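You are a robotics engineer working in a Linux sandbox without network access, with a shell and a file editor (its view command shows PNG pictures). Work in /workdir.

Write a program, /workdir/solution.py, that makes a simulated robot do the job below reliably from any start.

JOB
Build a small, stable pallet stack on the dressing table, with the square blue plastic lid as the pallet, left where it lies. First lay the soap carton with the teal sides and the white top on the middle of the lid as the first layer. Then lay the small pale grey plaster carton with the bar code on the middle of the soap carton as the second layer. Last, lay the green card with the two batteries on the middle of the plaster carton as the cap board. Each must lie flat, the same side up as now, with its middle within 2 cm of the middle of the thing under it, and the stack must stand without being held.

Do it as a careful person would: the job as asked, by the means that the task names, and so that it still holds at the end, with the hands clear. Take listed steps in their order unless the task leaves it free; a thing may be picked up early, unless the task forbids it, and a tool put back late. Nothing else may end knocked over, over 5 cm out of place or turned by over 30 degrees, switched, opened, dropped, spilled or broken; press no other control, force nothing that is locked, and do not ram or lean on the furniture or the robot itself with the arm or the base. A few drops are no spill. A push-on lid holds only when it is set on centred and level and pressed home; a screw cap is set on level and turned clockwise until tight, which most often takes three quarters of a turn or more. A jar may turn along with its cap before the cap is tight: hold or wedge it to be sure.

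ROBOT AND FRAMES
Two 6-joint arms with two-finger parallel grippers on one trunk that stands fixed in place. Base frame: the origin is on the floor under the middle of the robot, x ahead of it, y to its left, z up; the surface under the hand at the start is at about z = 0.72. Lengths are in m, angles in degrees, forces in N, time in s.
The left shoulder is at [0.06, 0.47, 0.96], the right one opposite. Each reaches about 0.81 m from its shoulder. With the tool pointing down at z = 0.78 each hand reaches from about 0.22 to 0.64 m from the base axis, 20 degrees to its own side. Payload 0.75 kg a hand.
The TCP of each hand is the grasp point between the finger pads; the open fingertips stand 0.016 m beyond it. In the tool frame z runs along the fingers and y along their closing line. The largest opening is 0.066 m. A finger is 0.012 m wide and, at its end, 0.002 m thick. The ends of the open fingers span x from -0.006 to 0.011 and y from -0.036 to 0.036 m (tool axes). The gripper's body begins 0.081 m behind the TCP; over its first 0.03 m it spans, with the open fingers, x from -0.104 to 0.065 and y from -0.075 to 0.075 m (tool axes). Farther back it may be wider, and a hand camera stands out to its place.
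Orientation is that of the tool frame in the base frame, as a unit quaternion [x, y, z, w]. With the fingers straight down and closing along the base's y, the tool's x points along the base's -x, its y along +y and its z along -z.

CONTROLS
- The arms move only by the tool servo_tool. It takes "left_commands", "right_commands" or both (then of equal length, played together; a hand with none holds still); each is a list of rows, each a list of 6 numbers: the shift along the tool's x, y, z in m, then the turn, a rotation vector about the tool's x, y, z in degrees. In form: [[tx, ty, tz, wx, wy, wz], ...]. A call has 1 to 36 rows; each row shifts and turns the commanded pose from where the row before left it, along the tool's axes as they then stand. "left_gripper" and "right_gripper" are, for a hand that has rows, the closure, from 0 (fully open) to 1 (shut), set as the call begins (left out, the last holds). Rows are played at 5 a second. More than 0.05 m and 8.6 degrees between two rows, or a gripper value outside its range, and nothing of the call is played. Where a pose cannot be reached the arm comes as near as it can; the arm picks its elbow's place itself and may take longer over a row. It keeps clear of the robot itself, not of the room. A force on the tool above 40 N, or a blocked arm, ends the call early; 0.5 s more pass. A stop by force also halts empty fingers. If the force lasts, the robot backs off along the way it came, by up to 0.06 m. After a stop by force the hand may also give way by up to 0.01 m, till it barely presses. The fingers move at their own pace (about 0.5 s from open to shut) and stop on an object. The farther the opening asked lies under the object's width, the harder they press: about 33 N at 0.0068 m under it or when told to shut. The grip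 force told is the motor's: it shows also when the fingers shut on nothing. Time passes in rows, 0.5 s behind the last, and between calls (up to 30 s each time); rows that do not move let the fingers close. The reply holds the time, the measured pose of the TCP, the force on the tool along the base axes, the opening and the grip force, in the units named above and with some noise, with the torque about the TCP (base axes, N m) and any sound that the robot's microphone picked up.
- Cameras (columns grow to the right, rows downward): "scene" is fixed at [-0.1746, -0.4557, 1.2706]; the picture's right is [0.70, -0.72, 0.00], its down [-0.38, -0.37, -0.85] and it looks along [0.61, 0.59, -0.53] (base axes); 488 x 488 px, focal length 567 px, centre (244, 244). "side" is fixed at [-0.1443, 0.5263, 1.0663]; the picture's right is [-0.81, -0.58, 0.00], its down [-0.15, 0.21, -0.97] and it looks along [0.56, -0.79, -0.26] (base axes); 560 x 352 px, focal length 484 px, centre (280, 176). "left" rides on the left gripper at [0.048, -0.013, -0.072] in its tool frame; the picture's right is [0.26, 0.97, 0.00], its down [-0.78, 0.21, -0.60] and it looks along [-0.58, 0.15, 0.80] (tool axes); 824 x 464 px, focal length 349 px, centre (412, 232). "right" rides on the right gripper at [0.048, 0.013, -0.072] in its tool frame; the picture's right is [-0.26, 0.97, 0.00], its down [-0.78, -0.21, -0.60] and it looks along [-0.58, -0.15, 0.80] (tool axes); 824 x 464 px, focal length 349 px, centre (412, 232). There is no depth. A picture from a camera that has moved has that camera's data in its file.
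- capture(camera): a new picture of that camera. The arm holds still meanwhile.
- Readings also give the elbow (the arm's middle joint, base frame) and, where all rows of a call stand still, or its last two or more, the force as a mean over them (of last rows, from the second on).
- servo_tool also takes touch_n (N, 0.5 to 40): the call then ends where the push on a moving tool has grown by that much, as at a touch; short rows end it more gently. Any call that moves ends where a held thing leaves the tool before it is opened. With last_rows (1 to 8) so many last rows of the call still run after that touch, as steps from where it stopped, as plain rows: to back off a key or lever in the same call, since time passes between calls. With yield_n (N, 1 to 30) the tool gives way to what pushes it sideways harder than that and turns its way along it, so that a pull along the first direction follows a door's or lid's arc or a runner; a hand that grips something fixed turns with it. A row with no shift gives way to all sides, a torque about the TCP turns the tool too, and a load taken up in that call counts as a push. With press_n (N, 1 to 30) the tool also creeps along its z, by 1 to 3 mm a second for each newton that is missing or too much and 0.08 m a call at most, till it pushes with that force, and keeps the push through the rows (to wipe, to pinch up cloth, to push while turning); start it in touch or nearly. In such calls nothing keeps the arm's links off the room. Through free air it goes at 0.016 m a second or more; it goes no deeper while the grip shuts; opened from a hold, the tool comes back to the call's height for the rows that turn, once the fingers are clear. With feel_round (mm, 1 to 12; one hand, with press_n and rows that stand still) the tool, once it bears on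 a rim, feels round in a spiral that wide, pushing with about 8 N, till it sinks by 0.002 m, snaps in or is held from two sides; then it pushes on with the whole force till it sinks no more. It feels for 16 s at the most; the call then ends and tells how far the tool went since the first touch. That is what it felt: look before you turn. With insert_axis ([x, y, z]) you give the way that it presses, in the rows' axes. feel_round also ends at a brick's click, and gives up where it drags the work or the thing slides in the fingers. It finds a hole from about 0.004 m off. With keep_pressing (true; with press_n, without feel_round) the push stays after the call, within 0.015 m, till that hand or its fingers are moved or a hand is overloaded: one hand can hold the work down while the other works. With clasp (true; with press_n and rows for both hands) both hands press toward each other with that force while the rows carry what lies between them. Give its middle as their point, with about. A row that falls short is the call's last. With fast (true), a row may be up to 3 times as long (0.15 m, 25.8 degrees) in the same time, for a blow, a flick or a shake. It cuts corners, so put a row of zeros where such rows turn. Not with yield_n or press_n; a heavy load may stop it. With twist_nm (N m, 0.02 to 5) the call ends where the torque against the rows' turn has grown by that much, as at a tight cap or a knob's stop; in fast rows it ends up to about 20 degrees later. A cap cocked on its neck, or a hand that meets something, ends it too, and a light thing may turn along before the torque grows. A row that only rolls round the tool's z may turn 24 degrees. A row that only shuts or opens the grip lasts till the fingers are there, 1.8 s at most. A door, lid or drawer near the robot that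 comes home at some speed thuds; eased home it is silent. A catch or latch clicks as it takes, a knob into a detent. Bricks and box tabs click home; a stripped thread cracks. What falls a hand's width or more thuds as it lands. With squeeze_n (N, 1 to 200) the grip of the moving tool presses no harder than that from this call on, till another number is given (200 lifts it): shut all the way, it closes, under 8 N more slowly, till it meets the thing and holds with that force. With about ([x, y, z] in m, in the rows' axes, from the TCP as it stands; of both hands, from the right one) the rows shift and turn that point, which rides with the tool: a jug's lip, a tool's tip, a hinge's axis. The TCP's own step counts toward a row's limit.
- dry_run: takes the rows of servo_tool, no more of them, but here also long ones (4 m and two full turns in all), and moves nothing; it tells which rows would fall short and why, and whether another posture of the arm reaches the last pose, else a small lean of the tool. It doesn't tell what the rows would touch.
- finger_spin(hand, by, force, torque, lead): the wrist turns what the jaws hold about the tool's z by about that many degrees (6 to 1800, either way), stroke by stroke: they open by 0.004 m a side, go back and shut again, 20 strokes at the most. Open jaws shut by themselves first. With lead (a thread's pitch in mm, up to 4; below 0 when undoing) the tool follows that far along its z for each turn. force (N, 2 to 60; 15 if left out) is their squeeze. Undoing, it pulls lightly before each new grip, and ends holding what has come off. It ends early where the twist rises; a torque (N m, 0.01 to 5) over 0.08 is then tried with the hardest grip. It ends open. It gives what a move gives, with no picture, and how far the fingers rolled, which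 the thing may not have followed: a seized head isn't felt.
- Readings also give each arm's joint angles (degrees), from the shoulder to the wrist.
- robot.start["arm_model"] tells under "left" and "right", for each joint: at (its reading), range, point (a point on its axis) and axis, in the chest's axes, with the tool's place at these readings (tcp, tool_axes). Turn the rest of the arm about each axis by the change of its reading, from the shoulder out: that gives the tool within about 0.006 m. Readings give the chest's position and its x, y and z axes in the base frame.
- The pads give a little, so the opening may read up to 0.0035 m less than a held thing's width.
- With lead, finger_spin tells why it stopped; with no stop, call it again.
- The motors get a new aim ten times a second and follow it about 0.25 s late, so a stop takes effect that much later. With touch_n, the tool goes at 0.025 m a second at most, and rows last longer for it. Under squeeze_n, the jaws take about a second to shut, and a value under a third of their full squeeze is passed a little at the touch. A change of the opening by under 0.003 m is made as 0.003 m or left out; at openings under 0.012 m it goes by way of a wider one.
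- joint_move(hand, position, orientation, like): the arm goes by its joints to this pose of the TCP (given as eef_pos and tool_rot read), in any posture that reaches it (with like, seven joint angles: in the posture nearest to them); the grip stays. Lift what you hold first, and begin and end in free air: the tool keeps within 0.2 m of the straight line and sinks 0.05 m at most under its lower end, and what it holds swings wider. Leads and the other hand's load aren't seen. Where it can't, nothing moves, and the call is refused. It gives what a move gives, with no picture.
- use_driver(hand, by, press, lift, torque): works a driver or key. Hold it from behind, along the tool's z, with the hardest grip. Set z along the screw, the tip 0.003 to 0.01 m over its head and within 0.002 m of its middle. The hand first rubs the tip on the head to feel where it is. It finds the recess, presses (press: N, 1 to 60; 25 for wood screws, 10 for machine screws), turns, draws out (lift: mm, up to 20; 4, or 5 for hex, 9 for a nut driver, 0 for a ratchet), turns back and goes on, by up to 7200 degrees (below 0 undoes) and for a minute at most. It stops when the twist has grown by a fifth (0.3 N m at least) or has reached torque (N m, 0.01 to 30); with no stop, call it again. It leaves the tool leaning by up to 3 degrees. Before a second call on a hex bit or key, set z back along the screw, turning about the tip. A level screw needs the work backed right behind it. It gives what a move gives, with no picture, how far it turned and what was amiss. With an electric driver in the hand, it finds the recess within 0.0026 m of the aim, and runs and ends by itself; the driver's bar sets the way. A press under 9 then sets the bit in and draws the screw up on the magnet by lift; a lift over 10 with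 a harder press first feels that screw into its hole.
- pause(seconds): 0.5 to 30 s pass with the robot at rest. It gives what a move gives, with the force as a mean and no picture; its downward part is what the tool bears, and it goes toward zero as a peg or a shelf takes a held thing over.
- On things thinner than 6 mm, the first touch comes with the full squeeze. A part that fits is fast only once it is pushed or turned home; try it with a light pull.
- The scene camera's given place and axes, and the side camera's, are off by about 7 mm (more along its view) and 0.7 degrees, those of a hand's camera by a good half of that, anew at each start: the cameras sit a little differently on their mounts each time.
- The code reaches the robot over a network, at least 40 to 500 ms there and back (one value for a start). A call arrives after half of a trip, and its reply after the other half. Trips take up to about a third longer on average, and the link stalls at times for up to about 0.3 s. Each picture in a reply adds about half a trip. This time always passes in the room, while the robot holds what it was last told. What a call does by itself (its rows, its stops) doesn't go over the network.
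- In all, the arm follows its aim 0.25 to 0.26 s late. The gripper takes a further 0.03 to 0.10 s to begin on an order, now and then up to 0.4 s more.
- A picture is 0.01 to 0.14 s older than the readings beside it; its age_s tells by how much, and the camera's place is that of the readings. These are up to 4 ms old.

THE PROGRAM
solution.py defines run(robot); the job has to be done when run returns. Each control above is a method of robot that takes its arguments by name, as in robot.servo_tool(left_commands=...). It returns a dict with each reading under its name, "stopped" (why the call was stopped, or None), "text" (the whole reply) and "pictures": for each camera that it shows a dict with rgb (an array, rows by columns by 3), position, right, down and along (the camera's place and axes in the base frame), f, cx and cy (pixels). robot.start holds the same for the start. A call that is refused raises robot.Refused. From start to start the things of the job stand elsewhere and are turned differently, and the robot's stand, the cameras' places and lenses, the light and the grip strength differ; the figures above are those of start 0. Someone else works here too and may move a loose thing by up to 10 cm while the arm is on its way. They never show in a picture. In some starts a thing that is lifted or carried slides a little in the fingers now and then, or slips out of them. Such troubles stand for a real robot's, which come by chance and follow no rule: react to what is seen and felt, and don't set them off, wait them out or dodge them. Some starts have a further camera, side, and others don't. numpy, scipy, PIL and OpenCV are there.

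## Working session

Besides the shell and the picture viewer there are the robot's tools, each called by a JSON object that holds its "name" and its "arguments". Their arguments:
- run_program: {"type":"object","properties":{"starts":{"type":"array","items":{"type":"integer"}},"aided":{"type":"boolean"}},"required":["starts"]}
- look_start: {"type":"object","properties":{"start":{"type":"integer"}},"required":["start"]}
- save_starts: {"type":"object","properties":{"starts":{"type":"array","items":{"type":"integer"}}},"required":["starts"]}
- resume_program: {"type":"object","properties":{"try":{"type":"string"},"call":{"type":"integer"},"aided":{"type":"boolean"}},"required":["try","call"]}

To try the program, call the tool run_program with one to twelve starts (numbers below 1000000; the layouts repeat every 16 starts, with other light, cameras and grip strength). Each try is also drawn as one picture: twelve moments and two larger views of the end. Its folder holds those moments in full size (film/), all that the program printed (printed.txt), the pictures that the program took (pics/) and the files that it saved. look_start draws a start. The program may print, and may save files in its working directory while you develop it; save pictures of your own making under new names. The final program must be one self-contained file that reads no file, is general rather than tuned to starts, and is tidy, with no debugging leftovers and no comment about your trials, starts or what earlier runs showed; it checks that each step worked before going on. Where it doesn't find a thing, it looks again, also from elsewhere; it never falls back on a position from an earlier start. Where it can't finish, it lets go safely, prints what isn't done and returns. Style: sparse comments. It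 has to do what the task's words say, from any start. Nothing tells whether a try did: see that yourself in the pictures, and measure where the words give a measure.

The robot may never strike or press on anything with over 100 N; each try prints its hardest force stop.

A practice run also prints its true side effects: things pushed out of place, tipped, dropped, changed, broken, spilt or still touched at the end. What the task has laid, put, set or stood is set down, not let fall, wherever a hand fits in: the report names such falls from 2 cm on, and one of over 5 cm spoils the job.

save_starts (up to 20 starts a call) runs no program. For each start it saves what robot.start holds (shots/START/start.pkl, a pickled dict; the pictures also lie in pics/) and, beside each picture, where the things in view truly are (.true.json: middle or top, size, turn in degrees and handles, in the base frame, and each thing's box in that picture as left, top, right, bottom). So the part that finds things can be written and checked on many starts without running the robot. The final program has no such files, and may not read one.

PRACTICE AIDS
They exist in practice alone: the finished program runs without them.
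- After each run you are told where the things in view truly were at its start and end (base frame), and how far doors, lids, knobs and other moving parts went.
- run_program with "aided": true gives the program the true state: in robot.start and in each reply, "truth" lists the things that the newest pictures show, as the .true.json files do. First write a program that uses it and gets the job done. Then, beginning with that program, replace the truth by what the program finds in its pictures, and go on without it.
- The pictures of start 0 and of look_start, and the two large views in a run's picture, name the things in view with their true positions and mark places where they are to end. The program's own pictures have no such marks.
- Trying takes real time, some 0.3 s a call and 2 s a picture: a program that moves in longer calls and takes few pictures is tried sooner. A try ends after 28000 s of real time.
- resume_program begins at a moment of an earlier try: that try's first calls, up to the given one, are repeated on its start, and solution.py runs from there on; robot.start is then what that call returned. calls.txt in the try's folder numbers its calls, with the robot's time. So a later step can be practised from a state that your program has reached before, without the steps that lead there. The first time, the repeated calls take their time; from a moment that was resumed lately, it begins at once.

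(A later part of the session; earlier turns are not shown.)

{"name": "run_program", "arguments": {"starts": [112,113,114,115,116,117,118,119,120,121,122,123], "aided": true}}

```text
start 112: the program ran to its end; ended at 219 s after 105 calls; force stops 0; side effects: none; picture: runs/011_start112/film.png
truly, at the start (base frame, m): soap box middle [0.361, 0.122, 0.737], turned -90.0 degrees; food box lid middle [0.444, -0.152, 0.724], turned -86.0 degrees; plaster box middle [0.5, -0.03, 0.729], turned 104.0 degrees; battery pack middle [0.321, -0.213, 0.728], turned 0.0 degrees; toner cap middle [0.588, -0.166, 0.844], turned -40.0 degrees; toner bottle middle [0.588, -0.166, 0.79], turned -40.0 degrees; eye cream jar lid middle [0.606, -0.213, 0.762], turned -90.0 degrees; coral lip tint cap middle [0.6, -0.087, 0.804], turned -78.0 degrees; sun cream tube middle [0.612, -0.131, 0.779], turned 105.0 degrees; eye cream jar middle [0.606, -0.213, 0.745], turned -90.0 degrees; violet perfume cap middle [0.64, -0.163, 0.788], turned -40.0 degrees; baby oil cap middle [0.674, -0.217, 0.837], turned -82.0 degrees; powder compact lid middle [0.614, -0.287, 0.739], turned to -0.0 degrees (shut 0.0, open 110.0); coral lip tint middle [0.6, -0.087, 0.758], turned -78.0 degrees; powder compact middle [0.614, -0.287, 0.729], turned -90.0 degrees; violet perfume middle [0.64, -0.163, 0.759], turned -40.0 degrees
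truly, at the end (base frame, m): soap box middle [0.445, -0.152, 0.746], turned -130.0 degrees; food box lid middle [0.445, -0.152, 0.724], turned -86.0 degrees; plaster box middle [0.441, -0.154, 0.773], turned 50.0 degrees; battery pack middle [0.439, -0.157, 0.79], turned 50.0 degrees; cotton pad box middle [0.492, -0.599, 0.775], turned -90.0 degrees; toner cap middle [0.588, -0.166, 0.844], turned -40.0 degrees; cloudy pouch middle [0.6, -0.425, 0.726]; powder compact lid middle [0.614, -0.287, 0.739], turned to -0.0 degrees (shut 0.0, open 110.0); toner bottle middle [0.588, -0.166, 0.79], turned -40.0 degrees; eye cream jar lid middle [0.606, -0.213, 0.762], turned -90.0 degrees; face wash tube middle [0.312, -0.72, 0.782], turned 140.0 degrees; powder compact middle [0.614, -0.287, 0.729], turned -90.0 degrees; eye cream jar middle [0.606, -0.213, 0.745], turned -90.0 degrees; plastic basket middle [0.36, -0.717, 0.774], turned -103.0 degrees; emery board middle [0.632, -0.339, 0.725], turned 0.0 degrees; baby oil cap middle [0.674, -0.217, 0.837], turned -82.0 degrees
truly, parts that move: powder compact lid turns from 0 (shut) to 110 (open) degrees: -0 at the start, -0 to -0 on the way, -0 at the end
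Setback: the soap has moved.
Setback: the card slipped out.
Done: the soap, the plaster and the card are stacked on the lid.
calls 105 real 256s

start 113: the program ran to its end; ended at 234 s after 115 calls; force stops 0; side effects: none; picture: runs/011_start113/film.png
truly, at the start (base frame, m): soap box middle [0.409, 0.123, 0.737], turned -90.0 degrees; food box lid middle [0.387, -0.037, 0.724], turned -104.0 degrees; plaster box middle [0.537, 0.081, 0.729], turned 25.0 degrees; battery pack middle [0.411, -0.294, 0.728], turned 0.0 degrees; toner cap middle [0.638, -0.166, 0.844], turned -40.0 degrees; toner bottle middle [0.638, -0.166, 0.79], turned -40.0 degrees; eye cream jar lid middle [0.656, -0.213, 0.762], turned -90.0 degrees; coral lip tint cap middle [0.65, -0.087, 0.804], turned -78.0 degrees; eye cream jar middle [0.656, -0.213, 0.745], turned -90.0 degrees; sun cream tube middle [0.662, -0.131, 0.779], turned 105.0 degrees; baby oil cap middle [0.724, -0.217, 0.837], turned -82.0 degrees; violet perfume cap middle [0.69, -0.163, 0.788], turned -40.0 degrees; powder compact lid middle [0.664, -0.287, 0.739], turned to -0.0 degrees (shut 0.0, open 110.0); powder compact middle [0.664, -0.287, 0.729], turned -90.0 degrees; coral lip tint middle [0.65, -0.087, 0.758], turned -78.0 degrees; violet perfume middle [0.69, -0.163, 0.759], turned -40.0 degrees
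truly, at the end (base frame, m): soap box middle [0.392, -0.039, 0.746], turned -59.0 degrees; food box lid middle [0.388, -0.038, 0.724], turned -104.0 degrees; plaster box middle [0.396, -0.039, 0.773], turned -59.0 degrees; battery pack middle [0.401, -0.045, 0.79], turned 135.0 degrees; lip tint middle [0.383, -0.629, 0.757], turned -65.0 degrees; television power button middle [0.581, -0.53, 0.759], slid to -0.0 (shut 0.0, open 0.002); cotton pad box middle [0.542, -0.599, 0.775], turned -90.0 degrees; toner cap middle [0.638, -0.166, 0.844], turned -40.0 degrees; plastic basket middle [0.41, -0.717, 0.774], turned -103.0 degrees; cloudy pouch middle [0.65, -0.425, 0.726]; toner bottle middle [0.638, -0.166, 0.79], turned -40.0 degrees; day cream tube middle [0.356, -0.753, 0.78], turned 161.0 degrees; eye cream jar lid middle [0.656, -0.213, 0.762], turned -90.0 degrees; powder compact lid middle [0.664, -0.287, 0.739], turned to -0.0 degrees (shut 0.0, open 110.0); powder compact middle [0.664, -0.287, 0.729], turned -90.0 degrees
truly, parts that move: powder compact lid turns from 0 (shut) to 110 (open) degrees: -0 at the start, -0 to -0 on the way, -0 at the end; television power button slides from 0 (shut) to 2 (open) mm: -0 at the start, -0 to -0 on the way, -0 at the end; top chest drawer slides from 0 (shut) to 328 (open) mm: 0 at the start, 0 to 0 on the way, 0 at the end; hair dryer switch slides from 0 (shut) to 14 (open) mm: -0 at the start, -0 to -0 on the way, -0 at the end; middle chest drawer slides from 0 (shut) to 328 (open) mm: 0 at the start, 0 to 0 on the way, 0 at the end
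FORCED DROP card at 49 mm
Setback: the card slipped out.
Done: the soap, the plaster and the card are stacked on the lid.
calls 113 real 275s

start 114: the program ran to its end; ended at 225 s after 124 calls; force stops 0; side effects: none; picture: runs/011_start114/film.png
truly, at the start (base frame, m): soap box middle [0.433, 0.11, 0.737], turned -90.0 degrees; food box lid middle [0.327, -0.167, 0.724], turned 74.0 degrees; plaster box middle [0.433, -0.019, 0.729], turned -83.0 degrees; battery pack middle [0.484, -0.315, 0.728], turned 0.0 degrees; toner cap middle [0.588, -0.216, 0.844], turned -40.0 degrees; toner bottle middle [0.588, -0.216, 0.79], turned -40.0 degrees; eye cream jar lid middle [0.606, -0.263, 0.762], turned -90.0 degrees; baby oil cap middle [0.674, -0.267, 0.837], turned -82.0 degrees; coral lip tint cap middle [0.6, -0.137, 0.804], turned -78.0 degrees; violet perfume cap middle [0.64, -0.213, 0.788], turned -40.0 degrees; sun cream tube middle [0.612, -0.181, 0.779], turned 105.0 degrees; eye cream jar middle [0.606, -0.263, 0.745], turned -90.0 degrees; powder compact lid middle [0.613, -0.337, 0.739], turned to -0.0 degrees (shut 0.0, open 110.0); powder compact middle [0.614, -0.337, 0.729], turned -90.0 degrees; violet perfume middle [0.64, -0.213, 0.759], turned -40.0 degrees; baby oil bottle middle [0.674, -0.267, 0.785], turned -82.0 degrees
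truly, at the end (base frame, m): soap box middle [0.326, -0.165, 0.746], turned -61.0 degrees; food box lid middle [0.325, -0.166, 0.724], turned 74.0 degrees; plaster box middle [0.328, -0.16, 0.773], turned -61.0 degrees; battery pack middle [0.331, -0.165, 0.79], turned 118.0 degrees; toner cap middle [0.588, -0.216, 0.844], turned -40.0 degrees; toner bottle middle [0.588, -0.216, 0.79], turned -40.0 degrees; eye cream jar lid middle [0.606, -0.263, 0.762], turned -90.0 degrees; television power button middle [0.531, -0.58, 0.759], slid to -0.0 (shut 0.0, open 0.002); lip tint middle [0.333, -0.679, 0.757], turned -65.0 degrees; powder compact lid middle [0.613, -0.337, 0.739], turned to -0.0 degrees (shut 0.0, open 110.0); eye cream jar middle [0.606, -0.263, 0.745], turned -90.0 degrees; cotton pad box middle [0.492, -0.649, 0.775], turned -90.0 degrees; powder compact middle [0.614, -0.337, 0.729], turned -90.0 degrees; cloudy pouch middle [0.6, -0.475, 0.726]; baby oil cap middle [0.674, -0.267, 0.837], turned -82.0 degrees; coral lip tint cap middle [0.6, -0.137, 0.804], turned -78.0 degrees
truly, parts that move: powder compact lid turns from 0 (shut) to 110 (open) degrees: -0 at the start, -0 to -0 on the way, -0 at the end; television power button slides from 0 (shut) to 2 (open) mm: -0 at the start, -0 to -0 on the way, -0 at the end; hair dryer switch slides from 0 (shut) to 14 (open) mm: -0 at the start, -0 to -0 on the way, -0 at the end
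FORCED DROP soap at 65 mm
Setback: the arm was stopped.
Done: the soap, the plaster and the card are stacked on the lid.
calls 122 real 272s

start 115: the program ran to its end; ended at 359 s after 173 calls; force stops 0; side effects: none; picture: runs/011_start115/film.png
truly, at the start (base frame, m): soap box middle [0.308, 0.164, 0.737], turned -90.0 degrees; food box lid middle [0.415, -0.173, 0.724], turned 53.0 degrees; plaster box middle [0.463, 0.052, 0.729], turned 150.0 degrees; battery pack middle [0.347, -0.344, 0.728], turned 0.0 degrees; toner cap middle [0.588, -0.166, 0.844], turned -40.0 degrees; toner bottle middle [0.588, -0.166, 0.79], turned -40.0 degrees; eye cream jar lid middle [0.606, -0.213, 0.762], turned -90.0 degrees; baby oil cap middle [0.674, -0.217, 0.837], turned -82.0 degrees; powder compact lid middle [0.614, -0.287, 0.739], turned to -0.0 degrees (shut 0.0, open 110.0); violet perfume cap middle [0.64, -0.163, 0.788], turned -40.0 degrees; eye cream jar middle [0.606, -0.213, 0.745], turned -90.0 degrees; coral lip tint cap middle [0.6, -0.087, 0.804], turned -78.0 degrees; sun cream tube middle [0.612, -0.131, 0.779], turned 105.0 degrees; powder compact middle [0.614, -0.287, 0.729], turned -90.0 degrees; baby oil bottle middle [0.674, -0.217, 0.785], turned -82.0 degrees; violet perfume middle [0.64, -0.163, 0.759], turned -40.0 degrees
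truly, at the end (base frame, m): soap box middle [0.42, -0.166, 0.746], turned -82.0 degrees; food box lid middle [0.415, -0.172, 0.724], turned 53.0 degrees; plaster box middle [0.422, -0.165, 0.773], turned 97.0 degrees; battery pack middle [0.424, -0.167, 0.79], turned 97.0 degrees; cotton pad box middle [0.493, -0.599, 0.775], turned -90.0 degrees; toner cap middle [0.588, -0.166, 0.844], turned -40.0 degrees; cloudy pouch middle [0.6, -0.425, 0.726]; toner bottle middle [0.588, -0.166, 0.79], turned -40.0 degrees; eye cream jar lid middle [0.606, -0.213, 0.762], turned -90.0 degrees; powder compact lid middle [0.614, -0.287, 0.739], turned to -0.0 degrees (shut 0.0, open 110.0); powder compact middle [0.614, -0.287, 0.729], turned -90.0 degrees; face wash tube middle [0.312, -0.72, 0.782], turned 140.0 degrees; eye cream jar middle [0.606, -0.213, 0.745], turned -90.0 degrees; emery board middle [0.632, -0.339, 0.725], turned 0.0 degrees; plastic basket middle [0.36, -0.717, 0.774], turned -103.0 degrees; baby oil cap middle [0.674, -0.217, 0.837], turned -82.0 degrees
truly, parts that move: powder compact lid turns from 0 (shut) to 110 (open) degrees: -0 at the start, -0 to -0 on the way, -0 at the end; television power button slides from 0 (shut) to 2 (open) mm: -0 at the start, -0 to -0 on the way, -0 at the end; top chest drawer slides from 0 (shut) to 328 (open) mm: 0 at the start, 0 to 0 on the way, 0 at the end
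FORCED DROP card at 20 mm
Setback: the card slipped out.
Done: the soap, the plaster and the card are stacked on the lid.
calls 171 real 402s

start 116: the program ran to its end; ended at 228 s after 112 calls; force stops 0; side effects: none; picture: runs/011_start116/film.png
truly, at the start (base frame, m): soap box middle [0.327, 0.247, 0.737], turned -90.0 degrees; food box lid middle [0.376, -0.063, 0.724], turned -90.0 degrees; plaster box middle [0.464, 0.052, 0.729], turned -50.0 degrees; battery pack middle [0.446, -0.158, 0.728], turned 0.0 degrees; toner cap middle [0.588, -0.116, 0.844], turned -40.0 degrees; powder brush middle [0.573, 0.133, 0.732], turned -32.0 degrees; toner bottle middle [0.588, -0.116, 0.79], turned -40.0 degrees; coral lip tint cap middle [0.6, -0.037, 0.804], turned -78.0 degrees; hair brush middle [0.635, 0.13, 0.732], turned -86.0 degrees; hair dryer middle [0.708, 0.393, 0.754], turned 90.0 degrees; sun cream tube middle [0.612, -0.081, 0.779], turned 105.0 degrees; eye cream jar lid middle [0.606, -0.163, 0.762], turned -90.0 degrees; top chest drawer middle [0.462, 0.189, 0.588], slid to 0.0 (shut 0.0, open 0.328); coral lip tint middle [0.6, -0.037, 0.758], turned -78.0 degrees; violet perfume cap middle [0.64, -0.113, 0.788], turned -40.0 degrees; baby oil cap middle [0.674, -0.167, 0.837], turned -82.0 degrees
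truly, at the end (base frame, m): soap box middle [0.377, -0.069, 0.746], turned 136.0 degrees; food box lid middle [0.376, -0.063, 0.724], turned -89.0 degrees; plaster box middle [0.377, -0.069, 0.773], turned -44.0 degrees; battery pack middle [0.374, -0.062, 0.79], turned -44.0 degrees; cotton pad box middle [0.493, -0.549, 0.775], turned -90.0 degrees; plastic basket middle [0.36, -0.667, 0.774], turned -103.0 degrees; cloudy pouch middle [0.6, -0.375, 0.726]; toner cap middle [0.588, -0.116, 0.844], turned -40.0 degrees; face mask box middle [0.381, -0.679, 0.74], turned -103.0 degrees; powder compact lid middle [0.614, -0.237, 0.739], turned to -0.0 degrees (shut 0.0, open 110.0); powder compact middle [0.614, -0.237, 0.729], turned -90.0 degrees; eye cream jar lid middle [0.606, -0.163, 0.762], turned -90.0 degrees; emery board middle [0.632, -0.289, 0.725], turned 0.0 degrees; toner bottle middle [0.588, -0.116, 0.79], turned -40.0 degrees; hair dryer middle [0.708, 0.393, 0.754], turned 90.0 degrees; eye cream jar middle [0.606, -0.163, 0.745], turned -90.0 degrees
truly, parts that move: top chest drawer slides from 0 (shut) to 328 (open) mm: 0 at the start, 0 to 0 on the way, 0 at the end; hair dryer switch slides from 0 (shut) to 14 (open) mm: -0 at the start, -0 to -0 on the way, -0 at the end; middle chest drawer slides from 0 (shut) to 328 (open) mm: 0 at the start, 0 to 0 on the way, 0 at the end; powder compact lid turns from 0 (shut) to 110 (open) degrees: -0 at the start, -0 to -0 on the way, -0 at the end
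FORCED DROP plaster at 77 mm
Setback: the plaster slipped out.
Done: the soap, the plaster and the card are stacked on the lid.
calls 110 real 264s

start 117: the program ran to its end; ended at 258 s after 137 calls; force stops 0; side effects: none; picture: runs/011_start117/film.png
truly, at the start (base frame, m): soap box middle [0.302, 0.117, 0.737], turned -90.0 degrees; food box lid middle [0.333, -0.126, 0.724], turned -145.0 degrees; plaster box middle [0.441, 0.047, 0.729], turned 95.0 degrees; battery pack middle [0.381, -0.271, 0.728], turned 0.0 degrees; toner cap middle [0.588, -0.216, 0.844], turned -40.0 degrees; coral lip tint cap middle [0.6, -0.137, 0.804], turned -78.0 degrees; toner bottle middle [0.588, -0.216, 0.79], turned -40.0 degrees; powder brush middle [0.573, 0.033, 0.732], turned -32.0 degrees; sun cream tube middle [0.612, -0.181, 0.779], turned 105.0 degrees; coral lip tint middle [0.6, -0.137, 0.758], turned -78.0 degrees; serum cap middle [0.657, -0.143, 0.81], turned -160.0 degrees; violet perfume cap middle [0.64, -0.213, 0.788], turned -40.0 degrees; eye cream jar lid middle [0.606, -0.263, 0.762], turned -90.0 degrees; sun cream tube cap middle [0.612, -0.181, 0.733], turned 105.0 degrees; baby oil cap middle [0.674, -0.267, 0.837], turned -82.0 degrees; eye cream jar middle [0.606, -0.263, 0.745], turned -90.0 degrees
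truly, at the end (base frame, m): soap box middle [0.333, -0.126, 0.746], turned -100.0 degrees; food box lid middle [0.333, -0.126, 0.724], turned -146.0 degrees; plaster box middle [0.328, -0.129, 0.773], turned 94.0 degrees; battery pack middle [0.331, -0.138, 0.79], turned 94.0 degrees; toner cap middle [0.588, -0.216, 0.844], turned -40.0 degrees; toner bottle middle [0.588, -0.216, 0.79], turned -40.0 degrees; television power button middle [0.531, -0.58, 0.759], slid to -0.0 (shut 0.0, open 0.002); eye cream jar lid middle [0.606, -0.263, 0.762], turned -90.0 degrees; lip tint middle [0.333, -0.679, 0.757], turned -65.0 degrees; powder compact lid middle [0.613, -0.337, 0.739], turned to -0.0 degrees (shut 0.0, open 110.0); eye cream jar middle [0.606, -0.263, 0.745], turned -90.0 degrees; cotton pad box middle [0.492, -0.649, 0.775], turned -90.0 degrees; powder compact middle [0.614, -0.337, 0.729], turned -90.0 degrees; cloudy pouch middle [0.6, -0.475, 0.726]; baby oil cap middle [0.674, -0.267, 0.837], turned -82.0 degrees; coral lip tint cap middle [0.6, -0.137, 0.804], turned -78.0 degrees
truly, parts that move: powder compact lid turns from 0 (shut) to 110 (open) degrees: -0 at the start, -0 to -0 on the way, -0 at the end; hair dryer switch slides from 0 (shut) to 14 (open) mm: -0 at the start, -0 to -0 on the way, -0 at the end; top chest drawer slides from 0 (shut) to 328 (open) mm: 0 at the start, 0 to 0 on the way, 0 at the end; television power button slides from 0 (shut) to 2 (open) mm: -0 at the start, -0 to -0 on the way, -0 at the end
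FORCED DROP soap at 71 mm
Setback: the arm was stopped.
Setback: the soap slipped out.
Done: the soap, the plaster and the card are stacked on the lid.
calls 135 real 303s

start 118: the program ran to its end; ended at 668 s after 246 calls; force stops 0; side effects: plaster box tipped; plaster box was dropped, not set down; picture: runs/011_start118/film.png
truly, at the start (base frame, m): soap box middle [0.425, 0.165, 0.737], turned -90.0 degrees; food box lid middle [0.396, -0.133, 0.724], turned -125.0 degrees; plaster box middle [0.505, 0.06, 0.729], turned 69.0 degrees; battery pack middle [0.374, -0.272, 0.728], turned 0.0 degrees; toner cap middle [0.588, -0.166, 0.844], turned -40.0 degrees; coral lip tint cap middle [0.6, -0.087, 0.804], turned -78.0 degrees; toner bottle middle [0.588, -0.166, 0.79], turned -40.0 degrees; sun cream tube middle [0.612, -0.131, 0.779], turned 105.0 degrees; powder brush middle [0.573, 0.083, 0.732], turned -32.0 degrees; coral lip tint middle [0.6, -0.087, 0.758], turned -78.0 degrees; eye cream jar lid middle [0.606, -0.213, 0.762], turned -90.0 degrees; violet perfume cap middle [0.64, -0.163, 0.788], turned -40.0 degrees; serum cap middle [0.657, -0.093, 0.81], turned -160.0 degrees; eye cream jar middle [0.606, -0.213, 0.745], turned -90.0 degrees; baby oil cap middle [0.674, -0.217, 0.837], turned -82.0 degrees; sun cream tube cap middle [0.612, -0.131, 0.733], turned 105.0 degrees
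truly, at the end (base frame, m): soap box middle [0.398, -0.129, 0.746], turned -171.0 degrees; food box lid middle [0.398, -0.132, 0.724], turned -125.0 degrees; plaster box middle [0.396, -0.079, 0.752], turned 9.0 degrees; battery pack middle [0.374, -0.272, 0.728], turned 0.0 degrees; toner cap middle [0.588, -0.166, 0.844], turned -40.0 degrees; cotton pad box middle [0.493, -0.599, 0.775], turned -90.0 degrees; cloudy pouch middle [0.6, -0.425, 0.726]; toner bottle middle [0.588, -0.166, 0.79], turned -40.0 degrees; eye cream jar lid middle [0.606, -0.213, 0.762], turned -90.0 degrees; powder compact lid middle [0.614, -0.287, 0.739], turned to -0.0 degrees (shut 0.0, open 110.0); powder compact middle [0.614, -0.287, 0.729], turned -90.0 degrees; eye cream jar middle [0.606, -0.213, 0.745], turned -90.0 degrees; emery board middle [0.632, -0.339, 0.725], turned 0.0 degrees; face wash tube middle [0.312, -0.72, 0.782], turned 140.0 degrees; baby oil cap middle [0.674, -0.217, 0.837], turned -82.0 degrees; plastic basket middle [0.36, -0.717, 0.774], turned -103.0 degrees
truly, parts that move: television power button slides from 0 (shut) to 2 (open) mm: -0 at the start, -0 to -0 on the way, -0 at the end; powder compact lid turns from 0 (shut) to 110 (open) degrees: -0 at the start, -0 to -0 on the way, -0 at the end; hair dryer switch slides from 0 (shut) to 14 (open) mm: -0 at the start, -0 to -0 on the way, -0 at the end; top chest drawer slides from 0 (shut) to 328 (open) mm: 0 at the start, 0 to 0 on the way, 0 at the end; hair mist bottle button slides from 0 (shut) to 5 (open) mm: -0 at the start, -0 to -0 on the way, -0 at the end
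Setback: the plaster has moved.
FORCED DROP plaster at 48 mm
Setback: the plaster slipped out.
Setback: the plaster is not where it was.
Setback: the plaster is not where it was.
Setback: the plaster is not where it was.
Setback: the plaster is not where it was.
Setback: the plaster is not where it was.
Setback: the plaster is not where it was.
Setback: the plaster is not where it was.
Setback: the plaster is not where it was.
Setback: the plaster is not where it was.
Setback: the plaster is not where it was.
Setback: the plaster is not where it was.
Setback: the plaster is not where it was.
Setback: the plaster is not where it was.
Setback: the plaster is not where it was.
Setback: the plaster is not where it was.
Setback: the plaster is not where it was.
Setback: the plaster is not where it was.
Not done, because too many tries failed. Not known to be in place: plaster, card.
calls 244 real 676s

start 119: the program ran to its end; ended at 349 s after 166 calls; force stops 0; side effects: none; picture: runs/011_start119/film.png
truly, at the start (base frame, m): soap box middle [0.398, 0.148, 0.737], turned -90.0 degrees; food box lid middle [0.389, -0.137, 0.724], turned -19.0 degrees; plaster box middle [0.43, 0.014, 0.729], turned -46.0 degrees; battery pack middle [0.458, -0.263, 0.728], turned 0.0 degrees; toner cap middle [0.588, -0.166, 0.844], turned -40.0 degrees; toner bottle middle [0.588, -0.166, 0.79], turned -40.0 degrees; coral lip tint cap middle [0.6, -0.087, 0.804], turned -78.0 degrees; eye cream jar lid middle [0.606, -0.213, 0.762], turned -90.0 degrees; powder brush middle [0.573, 0.083, 0.732], turned -32.0 degrees; sun cream tube middle [0.612, -0.131, 0.779], turned 105.0 degrees; baby oil cap middle [0.674, -0.217, 0.837], turned -82.0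 degrees; violet perfume cap middle [0.64, -0.163, 0.788], turned -40.0 degrees; eye cream jar middle [0.606, -0.213, 0.745], turned -90.0 degrees; coral lip tint middle [0.6, -0.087, 0.758], turned -78.0 degrees; serum cap middle [0.657, -0.093, 0.81], turned -160.0 degrees; powder compact lid middle [0.614, -0.287, 0.739], turned to -0.0 degrees (shut 0.0, open 110.0)
truly, at the end (base frame, m): soap box middle [0.394, -0.128, 0.746], turned -66.0 degrees; food box lid middle [0.39, -0.135, 0.724], turned -19.0 degrees; plaster box middle [0.39, -0.133, 0.773], turned -65.0 degrees; battery pack middle [0.392, -0.134, 0.79], turned 115.0 degrees; lip tint cap middle [0.333, -0.629, 0.803], turned -65.0 degrees; lip tint middle [0.333, -0.629, 0.757], turned -65.0 degrees; television power button middle [0.531, -0.53, 0.759], slid to -0.0 (shut 0.0, open 0.002); cotton pad box middle [0.492, -0.599, 0.775], turned -90.0 degrees; toner cap middle [0.588, -0.166, 0.844], turned -40.0 degrees; cloudy pouch middle [0.6, -0.425, 0.726]; toner bottle middle [0.588, -0.166, 0.79], turned -40.0 degrees; eye cream jar lid middle [0.606, -0.213, 0.762], turned -90.0 degrees; powder compact lid middle [0.614, -0.287, 0.739], turned to -0.0 degrees (shut 0.0, open 110.0); powder compact middle [0.614, -0.287, 0.729], turned -90.0 degrees; eye cream jar middle [0.606, -0.213, 0.745], turned -90.0 degrees; emery board middle [0.632, -0.339, 0.725], turned 0.0 degrees
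truly, parts that move: powder compact lid turns from 0 (shut) to 110 (open) degrees: -0 at the start, -0 to -0 on the way, -0 at the end; television power button slides from 0 (shut) to 2 (open) mm: -0 at the start, -0 to -0 on the way, -0 at the end; hair dryer switch slides from 0 (shut) to 14 (open) mm: -0 at the start, -0 to -0 on the way, -0 at the end
FORCED DROP card at 36 mm
Setback: the card slipped out.
Done: the soap, the plaster and the card are stacked on the lid.
calls 164 real 392s

start 120: the program ran to its end; ended at 361 s after 172 calls; force stops 0; side effects: none; picture: runs/011_start120/film.png
truly, at the start (base frame, m): soap box middle [0.407, 0.146, 0.737], turned -90.0 degrees; food box lid middle [0.458, -0.132, 0.724], turned -121.0 degrees; plaster box middle [0.47, 0.028, 0.729], turned 121.0 degrees; battery pack middle [0.388, -0.335, 0.728], turned 0.0 degrees; toner cap middle [0.588, -0.166, 0.844], turned -40.0 degrees; toner bottle middle [0.588, -0.166, 0.79], turned -40.0 degrees; coral lip tint cap middle [0.6, -0.087, 0.804], turned -78.0 degrees; sun cream tube middle [0.612, -0.131, 0.779], turned 105.0 degrees; eye cream jar lid middle [0.606, -0.213, 0.762], turned -90.0 degrees; violet perfume cap middle [0.64, -0.163, 0.788], turned -40.0 degrees; coral lip tint middle [0.6, -0.087, 0.758], turned -78.0 degrees; eye cream jar middle [0.606, -0.213, 0.745], turned -90.0 degrees; baby oil cap middle [0.674, -0.217, 0.837], turned -82.0 degrees; serum cap middle [0.657, -0.093, 0.81], turned -160.0 degrees; sun cream tube cap middle [0.612, -0.131, 0.733], turned 105.0 degrees; violet perfume middle [0.64, -0.163, 0.759], turned -40.0 degrees
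truly, at the end (base frame, m): soap box middle [0.458, -0.125, 0.746], turned 179.0 degrees; food box lid middle [0.459, -0.131, 0.724], turned -121.0 degrees; plaster box middle [0.462, -0.119, 0.773], turned -1.0 degrees; battery pack middle [0.464, -0.122, 0.79], turned -1.0 degrees; lip tint middle [0.333, -0.629, 0.757], turned -65.0 degrees; television power button middle [0.531, -0.53, 0.759], slid to -0.0 (shut 0.0, open 0.002); cotton pad box middle [0.492, -0.599, 0.775], turned -90.0 degrees; toner cap middle [0.588, -0.166, 0.844], turned -40.0 degrees; cloudy pouch middle [0.6, -0.425, 0.726]; powder compact lid middle [0.614, -0.287, 0.739], turned to -0.0 degrees (shut 0.0, open 110.0); eye cream jar lid middle [0.606, -0.213, 0.762], turned -90.0 degrees; toner bottle middle [0.588, -0.166, 0.79], turned -40.0 degrees; powder compact middle [0.614, -0.287, 0.729], turned -90.0 degrees; eye cream jar middle [0.606, -0.213, 0.745], turned -90.0 degrees; emery board middle [0.632, -0.339, 0.725], turned 0.0 degrees; face wash tube middle [0.312, -0.72, 0.782], turned 140.0 degrees
truly, parts that move: powder compact lid turns from 0 (shut) to 110 (open) degrees: -0 at the start, -0 to -0 on the way, -0 at the end; hair dryer switch slides from 0 (shut) to 14 (open) mm: -0 at the start, -0 to -0 on the way, -0 at the end; television power button slides from 0 (shut) to 2 (open) mm: -0 at the start, -0 to -0 on the way, -0 at the end
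Setback: the plaster is not where it was.
FORCED DROP plaster at 81 mm
Setback: the plaster slipped out.
Setback: it is out of reach.
Done: the soap, the plaster and the card are stacked on the lid.
calls 170 real 409s

start 121: the program ran to its end; ended at 396 s after 148 calls; force stops 0; side effects: plaster box tipped; picture: runs/011_start121/film.png
truly, at the start (base frame, m): soap box middle [0.385, 0.179, 0.737], turned -90.0 degrees; food box lid middle [0.414, -0.099, 0.724], turned 30.0 degrees; plaster box middle [0.488, 0.068, 0.729], turned 140.0 degrees; battery pack middle [0.408, -0.252, 0.728], turned 0.0 degrees; toner cap middle [0.638, -0.116, 0.844], turned -40.0 degrees; toner bottle middle [0.638, -0.116, 0.79], turned -40.0 degrees; coral lip tint cap middle [0.65, -0.037, 0.804], turned -78.0 degrees; eye cream jar lid middle [0.656, -0.163, 0.762], turned -90.0 degrees; powder brush middle [0.623, 0.133, 0.732], turned -32.0 degrees; sun cream tube middle [0.662, -0.081, 0.779], turned 105.0 degrees; eye cream jar middle [0.656, -0.163, 0.745], turned -90.0 degrees; coral lip tint middle [0.65, -0.037, 0.758], turned -78.0 degrees; violet perfume cap middle [0.69, -0.113, 0.788], turned -40.0 degrees; baby oil cap middle [0.724, -0.167, 0.837], turned -82.0 degrees; sun cream tube cap middle [0.662, -0.081, 0.733], turned 105.0 degrees; serum cap middle [0.707, -0.043, 0.81], turned -160.0 degrees
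truly, at the end (base frame, m): soap box middle [0.411, -0.097, 0.746], turned -105.0 degrees; food box lid middle [0.415, -0.098, 0.724], turned 30.0 degrees; plaster box middle [0.457, -0.115, 0.753], turned 80.0 degrees; battery pack middle [0.408, -0.252, 0.728], turned 0.0 degrees; lip tint cap middle [0.383, -0.579, 0.803], turned -65.0 degrees; lid middle [0.36, -0.629, 0.79], turned -50.0 degrees; cotton pad box middle [0.542, -0.549, 0.775], turned -90.0 degrees; television power button middle [0.581, -0.48, 0.759], slid to -0.0 (shut 0.0, open 0.002); plastic basket middle [0.41, -0.667, 0.774], turned -103.0 degrees; day cream tube middle [0.356, -0.703, 0.78], turned 161.0 degrees; face mask box middle [0.431, -0.679, 0.74], turned -103.0 degrees; body scrub tube middle [0.388, -0.73, 0.782], turned -171.0 degrees; cloudy pouch middle [0.65, -0.375, 0.726]; toner cap middle [0.638, -0.116, 0.844], turned -40.0 degrees
truly, parts that move: television power button slides from 0 (shut) to 2 (open) mm: -0 at the start, -0 to -0 on the way, -0 at the end; top chest drawer slides from 0 (shut) to 328 (open) mm: 0 at the start, 0 to 0 on the way, 0 at the end; hair dryer switch slides from 0 (shut) to 14 (open) mm: -0 at the start, -0 to -0 on the way, -0 at the end; middle chest drawer slides from 0 (shut) to 328 (open) mm: 0 at the start, 0 to 0 on the way, 0 at the end; face mist bottle button slides from 0 (shut) to 5 (open) mm: -0 at the start, -0 to -0 on the way, -0 at the end; powder compact lid turns from 0 (shut) to 110 (open) degrees: -0 at the start, -0 to -0 on the way, -0 at the end
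Setback: the plaster is not where it was.
FORCED DROP plaster at 46 mm
Setback: the plaster slipped out.
Not done, because the plaster could not be found. Not known to be in place: plaster, card.
calls 146 real 398s

start 122: the program ran to its end; ended at 200 s after 80 calls; force stops 0; side effects: none; picture: runs/011_start122/film.png
truly, at the start (base frame, m): soap box middle [0.393, 0.167, 0.737], turned -90.0 degrees; food box lid middle [0.378, -0.05, 0.724], turned 115.0 degrees; plaster box middle [0.547, 0.131, 0.729], turned -20.0 degrees; battery pack middle [0.494, -0.205, 0.728], turned 0.0 degrees; toner cap middle [0.638, -0.166, 0.844], turned -40.0 degrees; coral lip tint cap middle [0.65, -0.087, 0.804], turned -78.0 degrees; toner bottle middle [0.638, -0.166, 0.79], turned -40.0 degrees; sun cream tube middle [0.662, -0.131, 0.779], turned 105.0 degrees; coral lip tint middle [0.65, -0.087, 0.758], turned -78.0 degrees; eye cream jar lid middle [0.656, -0.213, 0.762], turned -90.0 degrees; violet perfume cap middle [0.69, -0.163, 0.788], turned -40.0 degrees; serum cap middle [0.707, -0.093, 0.81], turned -160.0 degrees; powder brush middle [0.623, 0.083, 0.732], turned -32.0 degrees; eye cream jar middle [0.656, -0.213, 0.745], turned -90.0 degrees; sun cream tube cap middle [0.662, -0.131, 0.733], turned 105.0 degrees; baby oil cap middle [0.724, -0.217, 0.837], turned -82.0 degrees
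truly, at the end (base frame, m): soap box middle [0.378, -0.052, 0.746], turned -21.0 degrees; food box lid middle [0.378, -0.05, 0.724], turned 115.0 degrees; plaster box middle [0.383, -0.041, 0.773], turned -21.0 degrees; battery pack middle [0.38, -0.036, 0.79], turned -19.0 degrees; lip tint middle [0.383, -0.629, 0.757], turned -65.0 degrees; cotton pad box middle [0.542, -0.599, 0.775], turned -90.0 degrees; face wash tube middle [0.362, -0.72, 0.782], turned 140.0 degrees; toner cap middle [0.638, -0.166, 0.844], turned -40.0 degrees; plastic basket middle [0.41, -0.717, 0.774], turned -103.0 degrees; toner bottle middle [0.638, -0.166, 0.79], turned -40.0 degrees; day cream tube middle [0.356, -0.753, 0.78], turned 161.0 degrees; eye cream jar lid middle [0.656, -0.213, 0.762], turned -90.0 degrees; powder compact lid middle [0.664, -0.287, 0.739], turned to -0.0 degrees (shut 0.0, open 110.0)
truly, parts that move: powder compact lid turns from 0 (shut) to 110 (open) degrees: -0 at the start, -0 to -0 on the way, -0 at the end; top chest drawer slides from 0 (shut) to 328 (open) mm: 0 at the start, 0 to 0 on the way, 0 at the end; hair dryer switch slides from 0 (shut) to 14 (open) mm: -0 at the start, -0 to -0 on the way, -0 at the end; television power button slides from 0 (shut) to 2 (open) mm: -0 at the start, -0 to -0 on the way, -0 at the end
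FORCED DROP plaster at 25 mm
Setback: the plaster slipped out.
Done: the soap, the plaster and the card are stacked on the lid.
calls 78 real 219s

start 123: the program ran to its end; ended at 270 s after 120 calls; force stops 0; side effects: none; picture: runs/011_start123/film.png
truly, at the start (base frame, m): soap box middle [0.392, 0.078, 0.737], turned -90.0 degrees; food box lid middle [0.367, -0.076, 0.724], turned 110.0 degrees; plaster box middle [0.472, 0.07, 0.729], turned -171.0 degrees; battery pack middle [0.423, -0.347, 0.728], turned 0.0 degrees; toner cap middle [0.588, -0.166, 0.844], turned -40.0 degrees; toner bottle middle [0.588, -0.166, 0.79], turned -40.0 degrees; eye cream jar lid middle [0.606, -0.213, 0.762], turned -90.0 degrees; baby oil cap middle [0.674, -0.217, 0.837], turned -82.0 degrees; powder compact lid middle [0.614, -0.287, 0.739], turned to -0.0 degrees (shut 0.0, open 110.0); eye cream jar middle [0.606, -0.213, 0.745], turned -90.0 degrees; powder compact middle [0.614, -0.287, 0.729], turned -90.0 degrees; violet perfume cap middle [0.64, -0.163, 0.788], turned -40.0 degrees; powder brush middle [0.573, 0.083, 0.732], turned -32.0 degrees; sun cream tube middle [0.612, -0.131, 0.779], turned 105.0 degrees; coral lip tint cap middle [0.6, -0.087, 0.804], turned -78.0 degrees; baby oil bottle middle [0.674, -0.217, 0.785], turned -82.0 degrees
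truly, at the end (base frame, m): soap box middle [0.367, -0.074, 0.746], turned 155.0 degrees; food box lid middle [0.367, -0.075, 0.724], turned 110.0 degrees; plaster box middle [0.367, -0.073, 0.773], turned 156.0 degrees; battery pack middle [0.366, -0.072, 0.79], turned -23.0 degrees; television power button middle [0.531, -0.53, 0.759], slid to -0.0 (shut 0.0, open 0.002); cotton pad box middle [0.492, -0.599, 0.775], turned -90.0 degrees; toner cap middle [0.588, -0.166, 0.844], turned -40.0 degrees; cloudy pouch middle [0.6, -0.425, 0.726]; toner bottle middle [0.588, -0.166, 0.79], turned -40.0 degrees; eye cream jar lid middle [0.606, -0.213, 0.762], turned -90.0 degrees; powder compact lid middle [0.614, -0.287, 0.739], turned to -0.0 degrees (shut 0.0, open 110.0); powder compact middle [0.614, -0.287, 0.729], turned -90.0 degrees; eye cream jar middle [0.606, -0.213, 0.745], turned -90.0 degrees; emery board middle [0.632, -0.339, 0.725], turned 0.0 degrees; baby oil cap middle [0.674, -0.217, 0.837], turned -82.0 degrees; plastic basket middle [0.36, -0.717, 0.774], turned -103.0 degrees
truly, parts that move: powder compact lid turns from 0 (shut) to 110 (open) degrees: -0 at the start, -0 to -0 on the way, -0 at the end; top chest drawer slides from 0 (shut) to 328 (open) mm: 0 at the start, 0 to 0 on the way, 0 at the end; hair dryer switch slides from 0 (shut) to 14 (open) mm: -0 at the start, -0 to -0 on the way, -0 at the end; television power button slides from 0 (shut) to 2 (open) mm: -0 at the start, -0 to -0 on the way, -0 at the end
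FORCED DROP soap at 44 mm
Setback: the soap slipped out.
Setback: the hand did not get there.
Done: the soap, the plaster and the card are stacked on the lid.
calls 118 real 295s
```

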